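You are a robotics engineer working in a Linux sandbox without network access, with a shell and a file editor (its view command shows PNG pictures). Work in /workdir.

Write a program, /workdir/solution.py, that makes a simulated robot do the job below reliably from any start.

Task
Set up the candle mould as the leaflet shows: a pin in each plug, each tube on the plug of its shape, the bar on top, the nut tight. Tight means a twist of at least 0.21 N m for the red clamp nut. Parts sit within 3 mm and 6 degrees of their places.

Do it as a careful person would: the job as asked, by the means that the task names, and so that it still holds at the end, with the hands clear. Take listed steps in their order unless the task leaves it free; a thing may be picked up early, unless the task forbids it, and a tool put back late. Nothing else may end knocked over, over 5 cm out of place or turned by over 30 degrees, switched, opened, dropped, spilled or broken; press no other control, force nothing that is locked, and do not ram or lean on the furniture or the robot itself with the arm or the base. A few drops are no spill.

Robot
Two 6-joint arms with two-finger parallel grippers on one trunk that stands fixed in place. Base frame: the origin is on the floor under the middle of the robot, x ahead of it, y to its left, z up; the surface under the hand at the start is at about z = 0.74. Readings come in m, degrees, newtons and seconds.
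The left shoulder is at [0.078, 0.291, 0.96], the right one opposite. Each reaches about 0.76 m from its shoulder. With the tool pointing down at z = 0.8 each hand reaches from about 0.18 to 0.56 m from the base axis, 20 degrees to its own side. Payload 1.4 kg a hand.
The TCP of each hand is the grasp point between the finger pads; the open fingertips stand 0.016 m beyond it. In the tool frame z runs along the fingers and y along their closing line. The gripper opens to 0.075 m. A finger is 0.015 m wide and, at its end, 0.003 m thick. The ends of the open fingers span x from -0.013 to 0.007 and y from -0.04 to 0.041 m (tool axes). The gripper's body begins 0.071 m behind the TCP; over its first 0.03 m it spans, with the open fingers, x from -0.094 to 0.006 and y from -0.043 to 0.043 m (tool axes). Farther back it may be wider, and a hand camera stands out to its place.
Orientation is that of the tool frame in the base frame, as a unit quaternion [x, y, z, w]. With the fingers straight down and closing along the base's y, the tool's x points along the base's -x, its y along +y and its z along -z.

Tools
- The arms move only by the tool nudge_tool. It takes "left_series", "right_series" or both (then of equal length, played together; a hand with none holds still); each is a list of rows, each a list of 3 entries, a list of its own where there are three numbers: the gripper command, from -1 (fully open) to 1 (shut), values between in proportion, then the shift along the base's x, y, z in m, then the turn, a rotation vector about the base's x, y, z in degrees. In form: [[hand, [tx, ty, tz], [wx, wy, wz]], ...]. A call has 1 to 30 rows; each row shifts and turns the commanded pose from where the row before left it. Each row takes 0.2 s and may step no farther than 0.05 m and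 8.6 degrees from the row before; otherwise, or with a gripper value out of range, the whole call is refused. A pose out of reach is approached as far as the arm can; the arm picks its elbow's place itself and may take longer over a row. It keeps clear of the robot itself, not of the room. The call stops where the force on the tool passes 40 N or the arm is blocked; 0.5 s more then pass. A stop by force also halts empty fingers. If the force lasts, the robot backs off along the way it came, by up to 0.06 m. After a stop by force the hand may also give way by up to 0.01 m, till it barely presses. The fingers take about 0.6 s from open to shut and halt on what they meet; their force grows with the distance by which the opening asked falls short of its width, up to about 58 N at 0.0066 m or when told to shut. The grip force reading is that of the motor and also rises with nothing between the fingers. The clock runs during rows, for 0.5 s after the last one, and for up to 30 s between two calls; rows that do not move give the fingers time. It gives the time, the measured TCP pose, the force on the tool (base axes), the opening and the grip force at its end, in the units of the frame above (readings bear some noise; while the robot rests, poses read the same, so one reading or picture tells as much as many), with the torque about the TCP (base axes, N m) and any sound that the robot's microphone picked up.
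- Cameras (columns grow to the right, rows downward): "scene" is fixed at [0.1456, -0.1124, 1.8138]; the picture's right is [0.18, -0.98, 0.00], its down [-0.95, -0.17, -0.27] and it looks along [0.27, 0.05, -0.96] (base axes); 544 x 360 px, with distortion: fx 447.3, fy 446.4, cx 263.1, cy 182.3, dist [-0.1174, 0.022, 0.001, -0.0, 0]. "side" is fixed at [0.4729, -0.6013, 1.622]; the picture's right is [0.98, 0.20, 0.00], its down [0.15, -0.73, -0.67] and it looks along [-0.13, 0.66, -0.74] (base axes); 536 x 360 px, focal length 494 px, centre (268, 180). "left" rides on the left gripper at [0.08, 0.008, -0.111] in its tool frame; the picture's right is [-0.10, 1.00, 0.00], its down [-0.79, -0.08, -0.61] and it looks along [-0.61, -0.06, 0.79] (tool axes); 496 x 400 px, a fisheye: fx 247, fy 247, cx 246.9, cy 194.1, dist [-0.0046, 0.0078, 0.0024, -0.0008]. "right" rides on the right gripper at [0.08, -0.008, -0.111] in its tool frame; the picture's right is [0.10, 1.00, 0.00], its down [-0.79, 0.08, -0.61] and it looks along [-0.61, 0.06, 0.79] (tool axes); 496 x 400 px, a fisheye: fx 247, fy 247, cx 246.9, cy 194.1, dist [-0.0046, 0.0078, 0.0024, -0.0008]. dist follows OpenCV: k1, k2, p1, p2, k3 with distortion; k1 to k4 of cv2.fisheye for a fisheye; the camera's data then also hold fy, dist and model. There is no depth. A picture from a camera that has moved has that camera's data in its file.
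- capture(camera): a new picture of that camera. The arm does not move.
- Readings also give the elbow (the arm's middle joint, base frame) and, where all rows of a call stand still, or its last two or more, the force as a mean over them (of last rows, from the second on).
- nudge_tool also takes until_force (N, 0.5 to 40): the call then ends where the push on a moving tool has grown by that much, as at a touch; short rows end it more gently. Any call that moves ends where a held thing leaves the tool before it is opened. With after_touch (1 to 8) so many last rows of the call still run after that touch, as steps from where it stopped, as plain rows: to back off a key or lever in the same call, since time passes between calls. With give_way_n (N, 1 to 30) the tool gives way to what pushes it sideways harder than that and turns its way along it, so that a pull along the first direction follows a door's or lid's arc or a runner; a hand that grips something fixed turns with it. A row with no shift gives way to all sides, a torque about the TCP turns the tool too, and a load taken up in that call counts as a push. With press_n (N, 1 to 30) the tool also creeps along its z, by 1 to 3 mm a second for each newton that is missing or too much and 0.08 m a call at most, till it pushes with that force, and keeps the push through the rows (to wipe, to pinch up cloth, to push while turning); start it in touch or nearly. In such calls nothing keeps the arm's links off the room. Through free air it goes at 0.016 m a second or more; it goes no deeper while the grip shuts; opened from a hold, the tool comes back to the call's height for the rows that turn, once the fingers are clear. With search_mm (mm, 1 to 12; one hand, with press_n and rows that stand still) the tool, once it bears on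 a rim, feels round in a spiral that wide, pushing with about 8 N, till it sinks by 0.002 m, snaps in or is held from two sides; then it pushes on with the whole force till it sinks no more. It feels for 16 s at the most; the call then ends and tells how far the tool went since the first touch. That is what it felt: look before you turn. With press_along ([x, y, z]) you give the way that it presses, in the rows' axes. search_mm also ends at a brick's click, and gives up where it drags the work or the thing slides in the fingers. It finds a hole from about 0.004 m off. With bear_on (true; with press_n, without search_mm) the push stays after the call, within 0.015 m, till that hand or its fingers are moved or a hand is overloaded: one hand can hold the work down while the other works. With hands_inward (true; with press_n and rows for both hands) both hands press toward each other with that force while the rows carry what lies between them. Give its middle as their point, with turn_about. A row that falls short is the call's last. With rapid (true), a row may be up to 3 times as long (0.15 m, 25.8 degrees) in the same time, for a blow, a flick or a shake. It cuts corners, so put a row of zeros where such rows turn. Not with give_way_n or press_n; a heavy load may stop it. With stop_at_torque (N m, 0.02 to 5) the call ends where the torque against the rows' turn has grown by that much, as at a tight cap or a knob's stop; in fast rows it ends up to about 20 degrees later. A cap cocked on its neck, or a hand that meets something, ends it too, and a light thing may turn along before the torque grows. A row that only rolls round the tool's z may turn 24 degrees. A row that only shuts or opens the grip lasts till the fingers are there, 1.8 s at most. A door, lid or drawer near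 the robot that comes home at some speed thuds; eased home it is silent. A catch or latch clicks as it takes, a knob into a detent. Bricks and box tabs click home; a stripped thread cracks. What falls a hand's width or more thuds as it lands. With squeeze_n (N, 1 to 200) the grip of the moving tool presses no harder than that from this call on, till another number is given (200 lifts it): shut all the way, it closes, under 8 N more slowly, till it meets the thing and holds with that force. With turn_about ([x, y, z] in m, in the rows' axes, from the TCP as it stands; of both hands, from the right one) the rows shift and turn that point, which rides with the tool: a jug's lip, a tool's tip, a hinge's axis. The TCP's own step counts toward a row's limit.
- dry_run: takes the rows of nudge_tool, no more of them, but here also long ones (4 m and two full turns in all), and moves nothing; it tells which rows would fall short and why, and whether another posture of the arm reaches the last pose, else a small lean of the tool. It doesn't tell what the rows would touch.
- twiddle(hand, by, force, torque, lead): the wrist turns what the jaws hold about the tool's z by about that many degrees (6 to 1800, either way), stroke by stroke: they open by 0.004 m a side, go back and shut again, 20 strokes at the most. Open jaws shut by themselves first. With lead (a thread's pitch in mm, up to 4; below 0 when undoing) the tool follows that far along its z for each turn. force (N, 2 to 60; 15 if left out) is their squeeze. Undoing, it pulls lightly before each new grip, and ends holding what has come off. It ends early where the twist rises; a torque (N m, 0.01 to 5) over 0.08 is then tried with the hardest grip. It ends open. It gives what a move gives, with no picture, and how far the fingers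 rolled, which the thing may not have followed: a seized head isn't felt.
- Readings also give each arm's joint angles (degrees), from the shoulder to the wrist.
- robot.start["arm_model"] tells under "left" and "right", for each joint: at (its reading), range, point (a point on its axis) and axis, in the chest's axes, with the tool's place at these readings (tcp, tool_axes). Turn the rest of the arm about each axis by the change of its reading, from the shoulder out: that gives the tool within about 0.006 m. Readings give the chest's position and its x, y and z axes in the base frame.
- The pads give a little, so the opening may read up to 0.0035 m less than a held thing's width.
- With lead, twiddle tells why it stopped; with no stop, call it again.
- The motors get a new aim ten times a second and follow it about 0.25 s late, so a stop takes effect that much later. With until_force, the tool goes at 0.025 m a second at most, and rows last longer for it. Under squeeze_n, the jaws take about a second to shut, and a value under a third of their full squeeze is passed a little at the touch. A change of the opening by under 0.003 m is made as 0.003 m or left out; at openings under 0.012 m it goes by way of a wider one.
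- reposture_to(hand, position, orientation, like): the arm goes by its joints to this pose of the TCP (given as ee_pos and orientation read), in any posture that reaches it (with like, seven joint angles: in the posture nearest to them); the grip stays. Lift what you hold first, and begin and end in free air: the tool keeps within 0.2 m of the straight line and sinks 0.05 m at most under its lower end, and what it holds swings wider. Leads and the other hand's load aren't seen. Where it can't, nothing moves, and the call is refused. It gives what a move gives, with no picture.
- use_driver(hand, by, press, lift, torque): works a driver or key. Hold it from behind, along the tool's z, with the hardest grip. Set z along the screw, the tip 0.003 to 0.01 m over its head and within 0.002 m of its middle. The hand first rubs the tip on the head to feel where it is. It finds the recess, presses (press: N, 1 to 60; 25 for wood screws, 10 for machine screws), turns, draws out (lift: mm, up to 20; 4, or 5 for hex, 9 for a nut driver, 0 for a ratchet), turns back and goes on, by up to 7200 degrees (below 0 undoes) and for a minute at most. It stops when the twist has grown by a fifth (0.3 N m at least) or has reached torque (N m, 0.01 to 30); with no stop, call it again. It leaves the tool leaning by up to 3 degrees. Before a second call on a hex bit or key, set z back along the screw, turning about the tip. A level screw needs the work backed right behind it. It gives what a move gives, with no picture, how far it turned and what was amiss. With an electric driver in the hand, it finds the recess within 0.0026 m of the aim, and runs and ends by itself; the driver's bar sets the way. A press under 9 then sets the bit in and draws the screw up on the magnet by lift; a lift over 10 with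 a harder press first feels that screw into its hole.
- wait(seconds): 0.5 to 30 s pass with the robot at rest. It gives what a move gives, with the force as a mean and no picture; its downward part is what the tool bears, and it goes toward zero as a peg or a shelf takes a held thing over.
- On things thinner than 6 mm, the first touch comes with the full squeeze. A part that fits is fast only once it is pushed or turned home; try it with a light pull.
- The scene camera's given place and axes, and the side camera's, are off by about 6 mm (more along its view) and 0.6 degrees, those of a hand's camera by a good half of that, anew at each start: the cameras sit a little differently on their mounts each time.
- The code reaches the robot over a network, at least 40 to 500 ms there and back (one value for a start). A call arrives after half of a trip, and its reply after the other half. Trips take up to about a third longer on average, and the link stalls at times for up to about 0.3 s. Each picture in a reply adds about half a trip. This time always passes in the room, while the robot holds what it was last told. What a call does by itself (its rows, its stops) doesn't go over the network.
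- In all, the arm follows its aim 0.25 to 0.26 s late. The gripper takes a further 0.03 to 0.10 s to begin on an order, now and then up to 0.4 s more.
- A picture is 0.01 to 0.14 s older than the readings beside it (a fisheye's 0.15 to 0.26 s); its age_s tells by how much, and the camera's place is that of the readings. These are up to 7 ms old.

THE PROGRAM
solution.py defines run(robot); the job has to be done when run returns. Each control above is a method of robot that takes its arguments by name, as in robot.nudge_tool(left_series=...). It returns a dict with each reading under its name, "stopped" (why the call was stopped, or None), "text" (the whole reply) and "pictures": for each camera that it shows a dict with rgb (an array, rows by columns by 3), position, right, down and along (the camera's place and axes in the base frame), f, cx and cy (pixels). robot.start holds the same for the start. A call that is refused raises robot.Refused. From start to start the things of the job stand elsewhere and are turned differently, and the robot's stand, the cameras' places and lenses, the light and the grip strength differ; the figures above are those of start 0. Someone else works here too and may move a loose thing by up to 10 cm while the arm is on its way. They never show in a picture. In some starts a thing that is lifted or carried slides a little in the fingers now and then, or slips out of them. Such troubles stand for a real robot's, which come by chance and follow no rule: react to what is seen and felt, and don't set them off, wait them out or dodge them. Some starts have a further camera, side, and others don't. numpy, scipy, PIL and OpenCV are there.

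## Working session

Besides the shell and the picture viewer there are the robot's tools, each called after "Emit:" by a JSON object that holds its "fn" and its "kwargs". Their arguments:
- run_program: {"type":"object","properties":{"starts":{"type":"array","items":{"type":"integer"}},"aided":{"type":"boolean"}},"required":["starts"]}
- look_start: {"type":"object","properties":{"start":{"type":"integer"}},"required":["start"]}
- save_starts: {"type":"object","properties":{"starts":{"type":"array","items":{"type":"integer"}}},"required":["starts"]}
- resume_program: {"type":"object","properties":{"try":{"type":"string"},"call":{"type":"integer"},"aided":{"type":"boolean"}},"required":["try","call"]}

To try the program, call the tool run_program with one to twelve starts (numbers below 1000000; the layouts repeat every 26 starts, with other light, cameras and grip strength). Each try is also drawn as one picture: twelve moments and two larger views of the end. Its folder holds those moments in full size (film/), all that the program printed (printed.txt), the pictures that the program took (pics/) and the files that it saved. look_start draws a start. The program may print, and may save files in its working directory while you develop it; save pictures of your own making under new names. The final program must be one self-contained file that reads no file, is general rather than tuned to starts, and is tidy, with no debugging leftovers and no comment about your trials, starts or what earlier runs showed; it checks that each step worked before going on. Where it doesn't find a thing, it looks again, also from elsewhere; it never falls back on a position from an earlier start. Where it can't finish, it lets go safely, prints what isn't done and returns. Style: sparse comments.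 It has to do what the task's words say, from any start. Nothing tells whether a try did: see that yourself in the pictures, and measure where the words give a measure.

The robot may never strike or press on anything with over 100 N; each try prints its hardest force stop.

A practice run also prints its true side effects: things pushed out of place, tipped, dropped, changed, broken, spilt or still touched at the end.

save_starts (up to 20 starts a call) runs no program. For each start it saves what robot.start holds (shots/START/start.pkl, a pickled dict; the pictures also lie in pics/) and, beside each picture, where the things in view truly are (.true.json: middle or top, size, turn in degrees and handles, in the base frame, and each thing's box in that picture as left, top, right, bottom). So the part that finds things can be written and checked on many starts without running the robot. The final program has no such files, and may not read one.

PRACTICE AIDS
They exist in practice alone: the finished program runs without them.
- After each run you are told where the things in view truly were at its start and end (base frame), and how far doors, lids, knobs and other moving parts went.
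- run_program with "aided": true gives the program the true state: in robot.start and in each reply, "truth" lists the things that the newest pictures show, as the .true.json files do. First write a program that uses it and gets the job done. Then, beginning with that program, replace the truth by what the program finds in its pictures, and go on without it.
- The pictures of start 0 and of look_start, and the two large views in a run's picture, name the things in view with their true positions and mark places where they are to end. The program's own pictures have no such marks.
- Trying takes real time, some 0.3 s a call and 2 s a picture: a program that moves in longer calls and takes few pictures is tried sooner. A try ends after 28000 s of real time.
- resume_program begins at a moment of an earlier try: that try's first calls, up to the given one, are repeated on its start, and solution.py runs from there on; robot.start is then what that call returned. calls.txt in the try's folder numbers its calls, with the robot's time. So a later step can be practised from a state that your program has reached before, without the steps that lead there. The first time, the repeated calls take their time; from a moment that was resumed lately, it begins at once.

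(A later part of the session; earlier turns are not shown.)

```bash
cd /workdir; ls dev; wc -l dev/p*.py; cat /tmp/t.sh
```

```text
a1.py
arm0.py
armcal.py
armcal2.py
armcal3.py
b1.py
b2.py
b3.py
b4.py
basegeo.py
build.sh
cam.py
d1.py
d2.py
d3.py
d4.py
d5.py
d6.py
e_cal.py
e_prime.py
e_step.py
e_step2.py
ed.py
edge.py
f1.py
f2.py
fing.py
g1.py
g2.py
held.py
k1.py
k2.py
k3.py
kin.py
lib.py
mk1.py
n1.py
n2.py
old
p1.py
p2.py
p3.py
p4.py
p5.py
pecks.py
pins.py
pins2.py
pins3.py
pins4.py
plot.py
rec.py
rp.py
show.py
slides.py
sv1.py
sv2.py
sv3.py
sv4.py
sv5.py
t1.py
t2.py
t3.py
t4.py
t5.py
t6.py
t7.py
trace.py
v1.py
v2.py
v3.py
v4.py
v5.py
v6.py
v7.py
x_bar.py
x_bar2.py
x_bar3.py
x_drop.py
x_drop0.py
x_nut.py
x_nut2.py
x_nut3.py
x_old.py
x_under.py
z1.py
z2.py
z3.py
z4.py
  194 dev/p1.py
  601 dev/p2.py
  326 dev/p3.py
  137 dev/p4.py
  632 dev/p5.py
   13 dev/pecks.py
    9 dev/pins.py
    9 dev/pins2.py
   17 dev/pins3.py
   13 dev/pins4.py
   16 dev/plot.py
 1967 total
t () { awk -v a=$2 -v b=$3 '{n=substr($1,2)+0} n>=a&&n<=b' /workdir/runs/$1/trace.txt | cut -c1-${4:-170}; }
```

```bash
cd /workdir/dev; cat p1*.py p2*.py
```

```text
"""Sets up the candle mould: pins, tubes, bar, nut.

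The scene camera gives a map of the kit. Each hand calibrates its arm and camera on the
mould base, then fits known part outlines in its own pictures to pick and place the parts.
Poses are 4x4 matrices in the base frame; lengths are in metres, angles in radians.
"""
import copy
from contextlib import suppress

import cv2
import numpy as np
from scipy.optimize import least_squares
from scipy.spatial.transform import Rotation

TABLE = 0.74
UP = np.array([0.0, 0.0, 1.0])
rad = np.radians
norm = np.linalg.norm


class Trouble(Exception):
    """A step did not work out."""


# ---------------------------------------------------------------- geometry

def rot(axis, angle):
    angle = np.asarray(angle, float)
    R = np.zeros(angle.shape + (3, 3))
    i, j = (axis + 1) % 3, (axis + 2) % 3
    R[..., axis, axis] = 1
    R[..., i, i] = R[..., j, j] = np.cos(angle)
    R[..., j, i] = np.sin(angle)
    R[..., i, j] = -np.sin(angle)
    return R


def expm(w):
    w = np.array(w, float)
    return Rotation.from_rotvec(w.reshape(-1, 3)).as_matrix().reshape(w.shape + (3,))


def logm(R):
    return Rotation.from_matrix(R.reshape(-1, 3, 3)).as_rotvec().reshape(R.shape[:-1])


def pose(p=(0, 0, 0), R=np.eye(3)):
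    p = np.asarray(p, float)
    T = np.zeros(np.broadcast_shapes(p.shape[:-1], R.shape[:-2]) + (4, 4))
    T[..., :3, :3], T[..., :3, 3], T[..., 3, 3] = R, p, 1
    return T


def inv(T):
    R = T[..., :3, :3].swapaxes(-1, -2)
    return pose(-(R @ T[..., :3, 3:])[..., 0], R)


def apply(T, P):
    P = np.asarray(P, float)
    if P.ndim == 1:
        return T[..., :3, :3] @ P + T[..., :3, 3]
    return P @ T[..., :3, :3].swapaxes(-1, -2) + T[..., None, :3, 3]


def shifted(T, d):
    return pose(d) @ T


def nudged(T, d):
    """T shifted by d[:3] and turned about its own origin by d[3:], in world axes."""
    return pose(T[..., :3, 3] + d[..., :3], expm(d[..., 3:]) @ T[..., :3, :3])


def offset(A, B):
    turn = logm(A[..., :3, :3] @ B[..., :3, :3].swapaxes(-1, -2))
    return np.concatenate([A[..., :3, 3] - B[..., :3, 3], turn], -1)


def flat(x, y, yaw=0.0, z=TABLE):
    return pose(np.stack(np.broadcast_arrays(x, y, z), -1), rot(2, yaw))


def yaw_of(T):
    return np.arctan2(T[..., 1, 0], T[..., 0, 0])


def lean_of(T):
    return np.arccos(np.clip(T[..., 2, 2], -1, 1))


def unit(v):
    return v / (norm(v, axis=-1, keepdims=True) + 1e-12)


def ramp(x, low, high):
    return np.clip((x - low) / (high - low), 0, 1)


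def spread(mm, degrees, axes=np.eye(3)):
    """Pose covariance from standard deviations along the given axes."""
    sigma = np.r_[np.ones(3) * mm * 1e-3, rad(np.ones(3) * degrees)]
    A = np.kron(np.eye(2), axes)
    return A @ np.diag(sigma ** 2) @ A.T


def hinged(cov, arm):
    """A covariance about the point at arm from a frame's origin, restated for that origin."""
    lever = np.eye(6)
    lever[:3, 3:] = np.cross(arm, np.eye(3)).T
    return lever @ cov @ lever.T


def levelled(T):
    return flat(T[0, 3], T[1, 3], yaw_of(T))


def turned_about(point, R):
    return pose(point) @ pose(R=R) @ pose(-np.asarray(point))


def tool_axes(azimuth, tilt):
    """Fingers down, leaning by tilt toward azimuth, with the closing line level."""
    return rot(2, azimuth) @ rot(1, np.pi - np.asarray(tilt))


# ---------------------------------------------------------------- cameras

def sample(image, uv):
    uv = np.asarray(uv, np.float32)
    grid = uv.reshape(len(uv), -1, 2)
    values = cv2.remap(image, grid, None, cv2.INTER_LINEAR, borderMode=cv2.BORDER_REPLICATE)
    return values.reshape(uv.shape[:-1] + image.shape[2:])


class View:
    """One picture with its lens, its pose and a map of what blocks its sight."""

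    def __init__(self, picture, gains=1.0):
        self.image = (np.asarray(picture['rgb']) * gains).astype(np.float32)
        axes = np.array([picture['right'], picture['down'], picture['along']], float).T
        self.T = pose(picture['position'], Rotation.from_matrix(axes).as_matrix())
        self.focal = np.array([picture['f'], picture.get('fy', picture['f'])], float)
        self.centre = np.array([picture['cx'], picture['cy']], float)
        self.fisheye = picture.get('model') == 'fisheye'
        self.dist = np.array(picture.get('dist', np.zeros(5)), float)
        self.size = np.array(self.image.shape[1::-1])
        self.blocked = np.zeros(self.image.shape[:2], np.float32)
        self.changed = self.blocked + 1

    @property
    def eye(self):
        return self.T[:3, 3]

    def project(self, P):
        X, k = (P - self.eye) @ self.T[:3, :3], self.dist
        if self.fisheye:
            r = np.hypot(X[..., 0], X[..., 1]) + 1e-12
            t = np.arctan2(r, X[..., 2])
            u = np.minimum(t * t, 2.5)
            xy = X[..., :2] * (t * (1 + u * (k[0] + u * (k[1] + u * (k[2] + u * k[3])))) / r)[..., None]
        else:
            x, y = np.moveaxis(X[..., :2] / np.maximum(X[..., 2:], 1e-3), -1, 0)
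            u = np.minimum(x * x + y * y, 1.5)
            g = 1 + u * (k[0] + u * (k[1] + u * k[4]))
            xy = np.stack([x * g + 2 * k[2] * x * y + k[3] * (u + 2 * x * x),
                           y * g + 2 * k[3] * x * y + k[2] * (u + 2 * y * y)], -1)
        return xy * self.focal + self.centre

    def without(self, shells, margin=2):
        """A copy in which the convex hulls of these point sets block the sight."""
        view = copy.copy(self)
        view.blocked = self.blocked.copy()
        for P in shells:
            if ((P - self.eye) @ self.T[:3, 2]).min() > 0:
                corners = cv2.convexHull(np.clip(self.project(P), -3000, 3000).round().astype(np.int32))
                cv2.fillConvexPoly(view.blocked, corners, 1)
                cv2.polylines(view.blocked, [corners], True, 1, 2 * margin)
        return view

    def shows(self, uv):
        inside = ((uv > 2) & (uv < self.size - 3)).all(-1)
        if self.fisheye:
            inside &= norm(uv - self.centre, axis=-1) < 1.1 * self.focal[0]
        return inside & (sample(self.blocked, uv) < 0.5)

    def plan(self, z, middle, half, step):
        """The picture laid onto the level plane at z: colours, validity and the grid."""
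        ticks = np.arange(-half, half, step)
        grid = np.stack(np.broadcast_arrays(middle[0] + ticks[:, None], middle[1] + ticks, z), -1)
        uv = self.project(grid)
        pixels = step * self.focal[0] / norm(np.r_[middle[:2], z] - self.eye)
        image = cv2.GaussianBlur(self.image, (0, 0), max(0.3, 0.35 * pixels))
        return sample(image, uv), self.shows(uv), grid


# ---------------------------------------------------------------- what the parts look like

RED = np.array([1.0, -0.6, -0.4])
BRIGHT = np.full(3, 1 / 3)
GREY_ON_MAT = np.array([-1.0, 2.0, -1.0])
ANY = np.zeros(3)


def brightness(c):
    return np.log(c.mean(-1) + 8)


def excess(c, more, less):
    return (c[..., more] - c[..., less]) / (c[..., more] + c[..., less] + 12)


def redness(c):
    return ramp(excess(c, 0, 1), 0.12, 0.22) * ramp(np.abs(excess(c, 1, 2) - 0.02), 0.24, 0.15)


def blueness(c):
    return ramp(excess(c, 2, 0), 0.12, 0.28)


def greenness(c):
    return ramp(np.minimum(excess(c, 1, 0), excess(c, 1, 2) + 0.06), 0.03, 0.13)


def amberness(c):
    return ramp(excess(c, 1, 2), 0.08, 0.25) * ramp(excess(c, 0, 1), -0.02, 0.04)


def greyness(c):
    return ramp(np.ptp(c, axis=-1) / (c.mean(-1) + 20), 0.36, 0.2)


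def warmth(c):
    return excess(c, 1, 2)


def brownness(c):
    return ramp(excess(c, 0, 1), 0.02, 0.05) * ramp(np.abs(warmth(c) - 0.075), 0.1, 0.05)


class Outline:
    """A convex outline: its corners, and points on its sides with their outward normals."""

    def __init__(self, corners, spacing=0.004):
        self.corners = np.array(corners, float)
        points, normals = [], []
        for a, b in zip(self.corners, np.roll(self.corners, -1, 0)):
            n = max(1, int(round(norm(b - a) / spacing)) - 1)
            points += [a + (b - a) * (k + 1) / (n + 1) for k in range(n)]
            normals += [unit((b - a)[::-1] * [1, -1])] * n
        self.points, self.normals = np.array(points), np.array(normals)


def ellipse(a, b=None, n=32):
    t = np.arange(n) * 2 * np.pi / n
    return Outline(np.c_[a * np.cos(t), (b or a) * np.sin(t)] / np.cos(np.pi / n), 1)


def polygon(n, apothem):
    t = (np.arange(n) + 0.5) * 2 * np.pi / n
    return Outline(np.c_[np.cos(t), np.sin(t)] * apothem / np.cos(np.pi / n))


def rectangle(a, b, spacing=0.006):
    return Outline([(a, b), (-a, b), (-a, -b), (a, -b)], spacing)


def edges(points, along, outward, colour, contrast=20.0, weight=1.0):
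    """Rows of point, tangent, outward direction, colour step, usual contrast and weight."""
    rows = np.zeros((len(points), 14))
    rows[:, :3], rows[:, 3:6], rows[:, 6:9] = points, along, outward
    rows[:, 9:12], rows[:, 12], rows[:, 13] = colour, contrast, weight
    return rows


def loop(outline, z, colour, at=(0, 0), **kind):
    N = np.c_[outline.normals, np.zeros(len(outline.normals))]
    return edges(np.c_[outline.points + at, np.full(len(N), z)], np.cross(UP, N), N, colour, **kind)


def facing(outline, eye, at=(0, 0)):
    return ((eye[:2] - outline.points - at) * outline.normals).sum(1)


def flanks(outline, low, high, eye, colour, **kind):
    """The silhouette of a prism's walls, without the end that faces the eye."""
    rows = []
    near = facing(outline, eye) > 0.03 * norm(eye)
    for z, sign in ((low, -1), (high, 1)):
        if sign * (eye[2] - z) < 0:
            rows.append(loop(outline, z, colour, **kind)[near])
            rows[-1][:, 6:9] = sign * UP
    if near.any():
        across = unit(np.array([-eye[1], eye[0]]))
        sight = outline.corners - eye[:2]
        bearing = sight @ across / norm(sight, axis=1)
        z = np.linspace(low, high, int((high - low) / 0.005) + 3)[1:-1]
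        for k, sign in ((bearing.argmax(), 1), (bearing.argmin(), -1)):
            points = np.c_[np.tile(outline.corners[k], (len(z), 1)), z]
            rows.append(edges(points, UP, np.r_[sign * across, 0], colour, **kind))
    return rows


def end_toward(eye, height):
    return [z for z, sign in ((0, -1), (height, 1)) if sign * (eye[2] - z) > 0.1 * norm(eye)]


class Part:
    """A rigid thing whose frame lies in the middle of its foot, z up.

    Its solids are rows of middle (3), half size (3) and the radius of the upright edges. It looks
    alike turns times in a full turn (0: always). It belongs at place in the mould's frame, and
    is brought down to it from rise above; from entry above on, it has to fit to within leeway.
    After a fall it may have toppled, and may be propped up on something by an angle like prop.
    """
    turns, sides = 1, np.arange(0, 360, 15)
    best_tilt, sweep, squeeze, weight = 15, 0, 200, 0.0
    rise, entry, leeway, skew, peek, stirs = 0.046, 0.016, 0.002, np.pi, 0.0, 0
    in_block, fallen, topples, prop, moves = False, False, False, rad(8), 0

    def __init__(self, name, half, height, radius=0.0):
        self.name, self.half, self.height, self.level = name, np.array(half), height, height
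        self.solids = np.array([[0, 0, height / 2, *half, height / 2, radius]])
        self.T = self.place = self.seat = None
        self.lost = True

    @property
    def middle(self):
        return apply(self.T, UP * self.height / 2)

    @property
    def top(self):
        return max(P[:, 2].max() for P in self.shell())

    @property
    def bottom(self):
        return min(P[:, 2].min() for P in self.shell())

    def at(self, T):
        twin = copy.copy(self)
        twin.T = T
        return twin

    def flipped(self):
        return self.at(self.T @ turned_about(UP * self.height / 2, rot(0, np.pi)))

    def resting(self, middle, R, floor=TABLE):
        """The pose with these axes in which it rests on a floor, with its middle over a point."""
        T = pose(middle, R) @ pose(-UP * self.height / 2)
        return shifted(T, UP * (floor - self.at(T).bottom))

    def sprawls(self, middle, yaw):
        """The ways in which it may lie after a fall: flat, propped up at either end, or rolled over."""
        ways = [rot(1, self.topples * np.pi / 2 + k * self.prop) for k in (0, -1, 1)]
        if self.topples and self.turns:
            ways += [ways[0] @ rot(2, k * np.pi / 2 / self.turns) for k in (1, 2, 3)]
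        return [self.resting(middle, rot(2, yaw) @ R) for R in ways]

    def blur(self, T):
        """The covariance of a rough pose T of the loose part."""
        if self.fallen:
            return hinged(spread((3.5, 3.5, 2), 6), T[:3, 2] * self.height / 2)
        return spread((3, 3, 1), (0.3, 0.3, 4))

    def aliases(self, T):
        """Other poses of the loose part that may have been mistaken for T."""
        if not self.fallen:
            return []
        poses = [T] + self.sprawls(self.at(T).middle, np.arctan2(T[1, 2], T[0, 2])) * self.topples
        return [shifted(T, rot(2, way)[0] * 0.007) for T in poses for way in rad([0, 120, 240])]

    def width(self, side):
        return 2 * self.half[1]

    def play(self):
        """The covariance of its pose when it sits in its place."""
        return spread(1, (0.5, 0.5, 2))

    def pinches(self, tilt):
        """Where to grip, as a height on the part, the point of the tool that goes there, and a cost."""
        return [(0.0015 + 0.006 * np.cos(tilt) + 0.006 * abs(np.sin(tilt)), (-0.001, 0, 0.01), 0)]

    def balls(self):
        r = self.half.min() if self.height > 0.02 else self.height
        x, z = (np.linspace(a, b, int((b - a) / max(r, 0.006)) + 2) for a, b in (
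            (r - self.half[0], self.half[0] - r), (r / 2, max(r / 2, self.height - r / 2))))
        return np.array([(a, 0, b, r) for a in np.unique(x) for b in np.unique(z)])

    def distance(self, P):
        """How far points lie outside the part."""
        P, nearest = apply(inv(self.T), P), np.inf
        for s in self.solids:
            d = np.abs(P - s[:3]) - s[3:6] + (s[6], s[6], 0)
            side = np.hypot(np.maximum(d[..., 0], 0), np.maximum(d[..., 1], 0)) - s[6]
            nearest = np.minimum(nearest, np.hypot(np.maximum(side, 0), np.maximum(d[..., 2], 0))
                                 + np.minimum(np.maximum(side, d[..., 2]), 0))
        return nearest

    def shell(self):
        """Points round each solid, for its shadow in a picture."""
        t = np.arange(16) * np.pi / 8 + 0.01
        ring = np.c_[np.cos(t), np.sin(t)]
        for s in self.solids:
            xy = s[:2] + np.sign(ring) * (s[3:5] - s[6]) + ring * s[6]
            yield apply(self.T, np.vstack([np.c_[xy, np.full(16, s[2] + k * s[5])] for k in (-1, 1)]))


class Base(Part):
    sure = 0.6
    PLATE, PLUG_TOP, POST_TOP, HOLE_DEPTH = 0.0198, 0.0358, 0.112, 0.016
    SEATS = (0.1, 0.044, -0.044, -0.1)
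    PLUGS = (ellipse(0.019), polygon(4, 0.0171), ellipse(0.0142, 0.0225), polygon(6, 0.0175))
    RIM, HOLE, POST = rectangle(0.1343, 0.0398, 0.008), ellipse(0.0035, n=10), ellipse(0.004, n=16)
< truncated lines 414-489 >
...p, shallow = (-0.002, 0, 0.005), (-0.003, 0, 0.011)
        if lean_of(self.T) > rad(40):
            return [(height, (-0.002, 0, depth), 40 * (height - 0.035) + 500 * (depth - 0.004))
                    for height in (0.035, 0.044, 0.052) for depth in (0.004, 0.008)]
        return [(0.045, deep, 0), (0.052, deep, 0.2), (0.06, deep, 0.8), (0.059, shallow, 2), (0.063, shallow, 4)]

    def edges(self, eye):
        rows = flanks(self.outer, 0, self.height, eye, ANY, contrast=16, weight=0.7)
        for z in end_toward(eye, self.height):
            near, open_view = facing(self.outer, eye) > 0, ramp(abs(unit(eye - z * UP)[2]), 0.05, 0.7)
            rim = ANY if self.fallen else BRIGHT
            rows += [loop(self.inner, z, -rim, weight=open_view), loop(self.outer, z, rim, weight=open_view)[near],
                     loop(self.outer, z, ANY, weight=0.7)[~near]]
        return np.vstack(rows)

    def likeness(self, plan):
        P, N = self.outer.points[::2], self.outer.normals[::2]
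        rim = P - N * self.WALL / 2
        ridge = (0.75 * plan.step(brightness, rim, P - 0.007 * N, 0.3)
                 + 0.25 * plan.step(brightness, rim, P + 0.004 * N, 0.15))
        return ridge * (0.2 + 0.8 * plan.mean(self.tint, np.vstack([rim, rim, P - 0.005 * N])))


class Bar(Part):
    turns, sides, best_tilt, weight, sure = 2, np.array([0, 180]), -5, 1.45, 0.66
    entry, leeway, skew, peek, stirs = 0.022, 0.001, rad(0.7), 0.023, 3
    FACE = rectangle(0.128, 0.009)
    HOLES = [(x, ellipse(0.00365 if x else 0.0046, n=12)) for x in Base.SEATS + (0,)]

    def __init__(self):
        super().__init__('bar', (0.128, 0.009), 0.01)

    def aliases(self, T):
        return [T @ pose((x, 0, 0)) for x in np.arange(-0.104, 0.105, 0.008)]

    def edges(self, eye):
        z = self.height if eye[2] > 0 else 0
        return np.vstack([loop(self.FACE, z, BRIGHT, weight=0.7)]
                         + [loop(hole, z, -BRIGHT, (x, 0)) for x, hole in self.HOLES])

    def likeness(self, plan):
        xs = np.array([-0.12, -0.085, -0.06, -0.022, 0.022, 0.06, 0.085, 0.12])
        face = np.array([(x, y) for x in xs for y in (-0.005, 0.005)])
        holes = np.array([(x, 0) for x, _ in self.HOLES])
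        return (plan.step(brightness, face, face * (1, 2.8), 0.25) * plan.mean(greyness, face[::2])
                * (0.4 + 0.6 * plan.step(brightness, holes + (0.009, 0), holes, 0.2)))


class Nut(Part):
    turns, best_tilt, sweep, squeeze, weight, sure = 0, 10, 6, 30, 0.4, 0.68
    rise, entry, leeway = 0.04, 0.012, 0.001
    PITCH, THREAD_START, FIRMNESS = 0.00125, 0.0075, 0.8
    SIDE, BORE, BOSS = ellipse(0.0155, n=28), ellipse(0.004, n=10), 0.004

    def __init__(self):
        super().__init__('nut', (0.016, 0.016), 0.015, 0.016)

    def pinches(self, tilt):
        above = 0.0025 if self.seat is None else 0.0045
        return [(above + 0.006 * np.cos(tilt) + 0.006 * abs(np.sin(tilt)), (-0.001, 0, 0.01), 0)]

    def edges(self, eye):
        rows = flanks(self.SIDE, self.BOSS, self.height, eye, ANY, contrast=16)
        for z in end_toward(eye, self.height):
            near = facing(self.SIDE, eye) > 0
            rows += [loop(self.SIDE, z, ANY)[~near], loop(self.BORE, z, (-1, 0, 0)),
                     loop(self.SIDE, z, (0.8, 0.1, 0.1), weight=0.5)[near]]
        return np.vstack(rows)

    def likeness(self, plan):
        N = self.SIDE.normals[::2]
        return (plan.mean(redness, 0.011 * N) * ramp(plan.mean(redness, 0.022 * N), 0.9, 0.15)
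                * (0.1 + 0.9 * plan.step(brightness, 0.009 * N[::2], 0 * N[::2], 0.7)))


class Footprint:
    """What a toppled tube or pin covers in a plan view."""
    turns = 2

    def __init__(self, part):
        self.tint, self.level, self.half = part.tint, part.half[0], np.array([part.height / 2, part.half[1]])
        side = rectangle(*self.half, 0.008)
        self.inner = side.points - min(0.005, self.half[1]) * side.normals
        self.outer, self.sides = side.points + 0.005 * side.normals, side.normals[:, 1]

    def likeness(self, plan):
        steps = [plan.differ(brightness, self.inner[k], self.outer[k], 0.25)
                 + plan.differ(warmth, self.inner[k], self.outer[k], 0.1) for k in (self.sides >= 0, self.sides <= 0)]
        return plan.mean(self.tint, np.vstack([self.inner, 0.4 * self.inner])) * np.minimum(*steps) / 2


class Crown:
    """What shows of the mould from close above: the rims of its tubes, the post and the bar."""
    name, POST_FACE = 'crown', ellipse(0.00315, n=12)

    def __init__(self, parts):
        self.tubes = [part for part in parts if isinstance(part, Tube) and part.seat is not None]
        self.bar = next((part for part in parts if isinstance(part, Bar) and part.seat is not None), None)

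    def edges(self, eye):
        foot = Base.PLATE + (0.08 if self.bar else 0.07)
        rows = flanks(Base.POST, foot, Base.POST_TOP - 0.001, eye, ANY, weight=1)[-2:]
        rows.append(loop(self.POST_FACE, Base.POST_TOP, BRIGHT, contrast=50, weight=2))
        for part in self.tubes + [self.bar] * bool(self.bar):
            own = part.edges(apply(inv(part.seat), eye))
            own = own[own[:, 2] > part.height - 1e-4]
            own[:, :3], own[:, 13] = apply(part.seat, own[:, :3]), 0.3 * own[:, 13]
            own[:, 3:9] = (own[:, 3:9].reshape(-1, 3) @ part.seat[:3, :3].T).reshape(-1, 6)
            rows.append(own)
        return np.vstack(rows)


class Block(Part):
    turns, sure = 2, 0.62
    FACE = rectangle(0.075, 0.025)
    HOLES, HOLE_FLOOR = (-0.054, -0.018, 0.018, 0.054), 0.008

    def __init__(self):
        super().__init__('pin block', (0.075, 0.025), 0.026)

    def edges(self, eye):
        near = facing(self.FACE, eye) > 0
        return np.vstack(flanks(self.FACE, 0, self.height, eye, -BRIGHT, weight=0.6)
                         + [loop(self.FACE, self.height, BRIGHT)[near],
                            loop(self.FACE, self.height, ANY, contrast=14)[~near]])

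    def likeness(self, plan):
        P, N = self.FACE.points[::2], self.FACE.normals[::2]
        inner, outer, ends = P - 0.004 * N, P + 0.005 * N, np.abs(N[:, 0]) > 0.5
        return (np.minimum(*(plan.differ(warmth, inner[k], outer[k], 0.07) for k in (ends, ~ends)))
                * plan.mean(brownness, inner))


class Leaflet(Part):
    """A sheet that leans back; its frame lies in the middle of its lower edge, y to the front."""
    LEAN, LENGTH = rad(29), 0.297

    def __init__(self):
        super().__init__('leaflet', (0.21, 0.003), self.LENGTH)
        self.solids[0, [1, 4]] = -0.04, 0.043

    def edges(self, eye):
        x, z = np.linspace(-0.2, 0.2, 30), np.linspace(0.01, 0.29, 15)
        rows = [edges(np.c_[x, 0 * x, 0 * x + h], (1, 0, 0), k * UP, BRIGHT, weight=w)
                for h, k, w in ((0, -1, 1), (self.LENGTH, 1, 0.5))]
        return np.vstack(rows + [edges(np.c_[0 * z + 0.21 * k, 0 * z, z], UP, (k, 0, 0), (0, 0.3, 0.7))
                                 for k in (-1, 1)])


def make_tubes():
    return [Tube('round', lambda d: ellipse(0.0231 - d), (0.023, 0.023), 0.023, 0, 15, greyness, 0.62),
            Tube('square', lambda d: polygon(4, 0.021 - d), (0.021, 0.021), 0, 4, 90, blueness, 0.47),
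            Tube('oval', lambda d: ellipse(0.0182 - d, 0.0265 - d), (0.018, 0.0265), 0.018, 2, 90, amberness, 0.45),
            Tube('hexagonal', lambda d: polygon(6, 0.0214 - d), (0.0215, 0.0245), 0.019, 6, 60, greenness, 0.47)]


# ---------------------------------------------------------------- finding parts in pictures

class Plan:
    """Scores a pattern of points at every place of a plan view, for one yaw at a time."""

    def __init__(self, view, z, middle, half, size):
        self.cell, self.pad = 0.0016, int(size / 0.0016) + 2
        self.colours, valid, grid = view.plan(z, middle, half + self.pad * self.cell, self.cell)
        self.valid, self.layers, self.turn = valid.astype(np.float32), {}, np.eye(2)
        self.grid = self.at(grid, (0, 0))

    def at(self, layer, point):
        i, j = self.pad + np.round(self.turn @ point / self.cell).astype(int)
        n = len(layer) - 2 * self.pad
        return layer[i:i + n, j:j + n]

    def layer(self, feature):
        if feature not in self.layers:
            self.layers[feature] = feature(self.colours).astype(np.float32)
        return self.layers[feature]

    def average(self, value, *points):
        total = count = 0
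        for group in zip(*points):
            seen = self.at(self.valid, group[0]) * self.at(self.valid, group[-1])
            total, count = total + seen * value(*group), count + seen
        return total / np.maximum(count, 0.7 * len(points[0]))

    def mean(self, feature, points):
        return self.average(lambda p: self.at(self.layer(feature), p), points)

    def step(self, feature, high, low, full):
        F = self.layer(feature)
        return self.average(lambda a, b: np.clip((self.at(F, a) - self.at(F, b)) / full, 0, 1), high, low)

    def differ(self, feature, first, second, full):
        F = self.layer(feature)
        return self.average(lambda a, b: np.minimum(np.abs(self.at(F, a) - self.at(F, b)) / full, 1), first, second)


def detect(view, part, middle, half, allowed=None, count=4):
    """The likeliest upright poses of a part on the table, as (score, pose), best first."""
    size = norm(part.half)
    plan = Plan(view, TABLE + part.level, middle, half, size + 0.012)
    span = 2 * np.pi / part.turns if part.turns else 1e-3
    best = np.zeros(plan.grid.shape[:2], np.float32)
    yaws = best.copy()
    for yaw in np.arange(0, span, 0.005 / size):
        plan.turn = rot(2, yaw)[:2, :2]
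        score = part.likeness(plan)
        yaws[score > best], best = yaw, np.maximum(best, score)
    if allowed is not None:
        best *= allowed(plan.grid)
    best = cv2.GaussianBlur(best, (0, 0), 0.6) * 0.3 + best * 0.7
    found = []
    for _ in range(count):
        k = np.unravel_index(best.argmax(), best.shape)
        found.append((float(best[k]), flat(*plan.grid[k][:2], yaws[k])))
        best[norm(plan.grid - plan.grid[k], axis=-1) < 0.025] = 0
    return found


def edge_geometry(view, rows, T):
    P = apply(T, rows[:, :3])
    uv = view.project(P)
    along, outward = (view.project(P + 1e-4 * rows[:, k:k + 3] @ T[:3, :3].T) - uv for k in (3, 6))
    normal = unit(along[:, ::-1] * (1, -1))
    return P, uv, normal * np.sign((outward * normal).sum(1))[:, None]


def edge_strength(step, colour):
    """How strongly colour steps (..., rows, 3) agree with what each row expects."""
    return np.where(colour.any(-1), (step * colour).sum(-1), norm(step, axis=-1) / 1.7)


def match_edges(view, rows, uv, normal, reach):
    """The nearest strong edge along each normal: its distance in pixels and a weight."""
    s = np.arange(-reach - 1.5, reach + 1.51, 0.5)
    tangent = normal[:, ::-1] * (1, -1)
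    line = uv + s[:, None, None] * normal
    colours = sum(sample(view.image, line + k * tangent) for k in (-1, 0, 1)) / 3
    e, s = edge_strength(colours[:-2] - colours[2:], rows[:, 9:12]), s[1:-1]
    peaks = np.where((e[1:-1] >= e[:-2]) & (e[1:-1] >= e[2:]), e[1:-1], 0)
    peaks = np.sqrt(np.maximum(peaks, 0)) * np.exp(-0.5 * (s[1:-1, None] / reach) ** 2)
    k, i = peaks.argmax(0) + 1, np.arange(len(uv))
    a, b, c = e[k - 1, i], e[k, i], e[k + 1, i]
    distance = s[k] + 0.5 * np.clip(0.5 * (a - c) / np.minimum(a - 2 * b + c, -1e-6), -1, 1)
    light = np.clip(colours.mean((0, 2)) / 110, 0.5, 1)
    return distance, ramp(b / rows[:, 12] / light, 0.2, 1) * (peaks.max(0) > 0)


def visible_edges(view, part, T):
    rows = part.edges(apply(inv(T), view.eye))
    return rows[view.shows(view.project(apply(T, rows[:, :3])))]


class Fit:
    """A pose refined on a part's edges under a Gaussian prior, and how well it agrees."""

    def __init__(self, view, part, prior, cov, start=None, reaches=(4, 3, 2, 1.5, 1.5)):
        T, firmness = prior if start is None else start, np.linalg.inv(cov)
        self.T, self.cov, self.quality, self.support, self.merit = T, cov, 0.0, 0.0, -np.inf
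        for reach in reaches:
            rows = visible_edges(view, part, T)
            if len(rows) < 8:
                return
            P, uv, normal = edge_geometry(view, rows, T)
            distance, strength = match_edges(view, rows, uv, normal, reach)
            moved = view.project(apply(nudged(T, 1e-6 * np.eye(6)), rows[:, :3]))
            J = ((moved - uv) * normal).sum(-1).T / 1e-6
            d, drift = np.zeros(6), offset(T, prior)
            for _ in range(4):
                agree = strength / (1 + ((distance - J @ d) / max(0.9, reach / 1.6)) ** 2) ** 2
                w = agree * rows[:, 13] / 0.6 ** 2
                info = J.T @ (J * w[:, None])
                d = np.linalg.solve(info + firmness, J.T @ (w * distance) - firmness @ drift)
            T = nudged(T, d)
        self.T, self.cov = T, np.linalg.inv(info + firmness)
        self.support = agree @ rows[:, 13]
        self.quality = self.support / rows[:, 13].sum()
        self.merit = self.support - 0.45 * rows[:, 13].sum() - 0.1 * (drift + d) @ firmness @ (drift + d)


def search(view, part, prior, cov, tries=3000, keep=4):
    """Like Fit, but first scans the prior's whole spread for the part's outline."""
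    rows = part.edges(apply(inv(prior), view.eye))
    rows = rows[::len(rows) // 120 + 1]
    _, uv, normal = edge_geometry(view, rows, prior)
    random, root = np.random.default_rng(0), np.linalg.cholesky(cov)
    sweep = view.project(apply(nudged(prior, root.T), rows[:, :3])) - uv
    blur = np.clip(norm(sweep, axis=(0, 2)).mean() / 5, 1, 5)
    z, jitter = 1.3 * random.standard_normal((tries, 6)), 0.4
    z[0] = 0
    for width in np.geomspace(blur, 1, 4):
        image = cv2.GaussianBlur(view.image, (0, 0), 0.7 * width)
        uv = view.project(apply(nudged(prior, z @ root.T), rows[:, :3]))
        step = sample(image, uv - width * normal) - sample(image, uv + width * normal)
        agree = np.clip(edge_strength(step, rows[:, 9:12]) / (2.5 * rows[:, 12]), 0, 1)
        score = np.where(view.shows(uv), agree, 0.2) @ rows[:, 13] / rows[:, 13].sum()
        elite = z[np.argsort(0.002 * (z * z).sum(1) - score)[:tries // 40]]
        z = np.vstack([elite, np.repeat(elite, 15, 0) + jitter * random.standard_normal((15 * len(elite), 6))])
        jitter *= 0.5
    starts = [prior] + list(nudged(prior, elite[:3 * keep:3] @ root.T))
    return max((Fit(view, part, prior, cov, T) for T in starts), key=lambda fit: fit.support)


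def scan(view, part, prior, cov, others):
    """A search at the prior, or at one of the other poses where that fits clearly better."""
    usual = search(view, part, prior, cov, 600, 2)
    other = max((search(view, part, T, cov, 300, 1) for T in others), key=lambda fit: fit.merit, default=usual)
    return other if other.merit > usual.merit + 1 + 0.04 * usual.support else usual
```

```bash
cd /workdir/dev; sed -n 215,300p p2.py
```

```text
    sure = 0.6
    PLATE, PLUG_TOP, POST_TOP, HOLE_DEPTH = 0.0198, 0.0358, 0.112, 0.016
    SEATS = (0.1, 0.044, -0.044, -0.1)
    PLUGS = (ellipse(0.019), polygon(4, 0.0171), ellipse(0.0142, 0.0225), polygon(6, 0.0175))
    RIM, HOLE, POST = rectangle(0.1343, 0.0398, 0.008), ellipse(0.0035, n=10), ellipse(0.004, n=16)

    def __init__(self):
        super().__init__('base', (0.135, 0.04), self.PLATE)
        plugs = [[x, 0, 0.028, 0.02, 0.021, 0.008, 0.012] for x in self.SEATS]
        self.solids = np.vstack([self.solids, plugs, [0, 0, 0.056, 0.004, 0.004, 0.056, 0.004]])
        self.covered, self.post_foot = [False] * 4, self.PLATE
        self.level = self.PLUG_TOP

    def edges(self, eye):
        near = facing(self.RIM, eye)
        rows = [loop(self.RIM, self.PLATE, GREY_ON_MAT, contrast=14, weight=0.4)[near < 0],
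                loop(self.RIM, self.PLATE, BRIGHT, contrast=14, weight=0.4)[near > 0.02],
                loop(self.RIM, 0.0038, -BRIGHT, contrast=14, weight=0.3)[near > 0.06]]
        for x, plug, covered in zip(self.SEATS, self.PLUGS, self.covered):
            if not covered:
                slope = facing(plug, eye, (x, 0)) / (eye[2] - self.PLUG_TOP)
                side = loop(plug, np.nan, RED, (x, 0), contrast=25)
                side[:, 2] = np.where(slope > 0, self.PLATE, self.PLUG_TOP + np.where(slope > -0.85, -0.0017, 0.0003))
                side[:, :3] -= 0.00165 * side[:, 6:9] * (slope <= -0.85)[:, None]
                rows += [side, loop(self.HOLE, self.PLUG_TOP, (-0.7, -0.2, -0.1), (x, 0), weight=0.6)]
        return np.vstack(rows + flanks(self.POST, self.post_foot, self.POST_TOP - 0.005, eye, ANY, weight=0.5)[-2:])

    def gains(self, view):
        """The colour gains that make the grey plate look grey."""
        spots = [(x, y, self.PLATE) for x in (-0.125, -0.072, -0.015, 0.015, 0.072, 0.125) for y in (-0.033, 0.033)]
        uv = view.project(apply(self.T, spots))
        colours = sample(view.image, uv[view.shows(uv)] if view.shows(uv).any() else uv) + 1
        return np.clip(np.median(colours.mean(1, keepdims=True) / colours, 0), 0.85, 1.18)

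    def likeness(self, plan):
        inner = np.vstack([plug.points[::3] - 0.005 * plug.normals[::3] + (x, 0)
                           for x, plug in zip(self.SEATS, self.PLUGS)])
        between = [(x, y) for x in (-0.072, 0, 0.072) for y in (-0.03, 0.03)]
        return plan.mean(redness, inner) * (1 - plan.mean(redness, between))


class Pin(Part):
    turns, best_tilt, weight, sure, topples, prop = 0, 25, 0.15, 0.6, True, rad(15)
    SIDE, tint = ellipse(0.002, n=12), staticmethod(greyness)

    def __init__(self):
        super().__init__('pin', (0.002, 0.002), 0.09, 0.002)
        self.sunk, self.in_block = 0.0, True

    def play(self):
        return hinged(spread(0.3, (2, 2, 0.1)), UP * 0.009)

    def pinches(self, tilt):
        tips = [(-0.002, 0, 0.0135), (0.001, 0, 0.0135), (0.0035, 0, 0.014)] * self.fallen
        return [(height, point, cost + 300 * (point[2] - 0.005))
                for height, cost in ((0.055, 0), (0.07, 0.5)) for point in [(-0.002, 0, 0.005)] + tips]

    def edges(self, eye):
        rows = flanks(self.SIDE, self.sunk + 0.002, self.height - 0.002, eye, ANY, contrast=16)[-2:]
        across = unit(np.cross(UP, eye))
        for z, out in ((0.0006, -UP), (self.height - 0.0006, UP))[self.sunk > 0:]:
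            rows.append(edges([z * UP], across, out, ANY, contrast=12, weight=2))
            rows += [edges([z * UP - 0.0015 * out + 0.0013 * k * across], 0.4 * k * across - out, k * across + out, ANY, 14)
                     for k in (-1, 1)]
        return np.vstack(rows)


class Tube(Part):
    weight, rise, stirs, topples, prop = 1.15, 0.105, 1, True, rad(30)
    WALL = 0.0032

    def __init__(self, name, shape, half, radius, turns, sides, tint, sure):
        super().__init__(name + ' tube', half, 0.07, radius)
        self.outer, self.inner, self.turns, self.tint = shape(0), shape(self.WALL), turns, tint
        self.sides, self.sure = np.arange(90, 450, sides), sure

    def width(self, side):
        return np.ptp(self.outer.corners @ (-np.sin(side), np.cos(side)))

    def pinches(self, tilt):
        deep, shallow = (-0.002, 0, 0.005), (-0.003, 0, 0.011)
        if lean_of(self.T) > rad(40):
            return [(height, (-0.002, 0, depth), 40 * (height - 0.035) + 500 * (depth - 0.004))
                    for height in (0.035, 0.044, 0.052) for depth in (0.004, 0.008)]
        return [(0.045, deep, 0), (0.052, deep, 0.2), (0.06, deep, 0.8), (0.059, shallow, 2), (0.063, shallow, 4)]
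```

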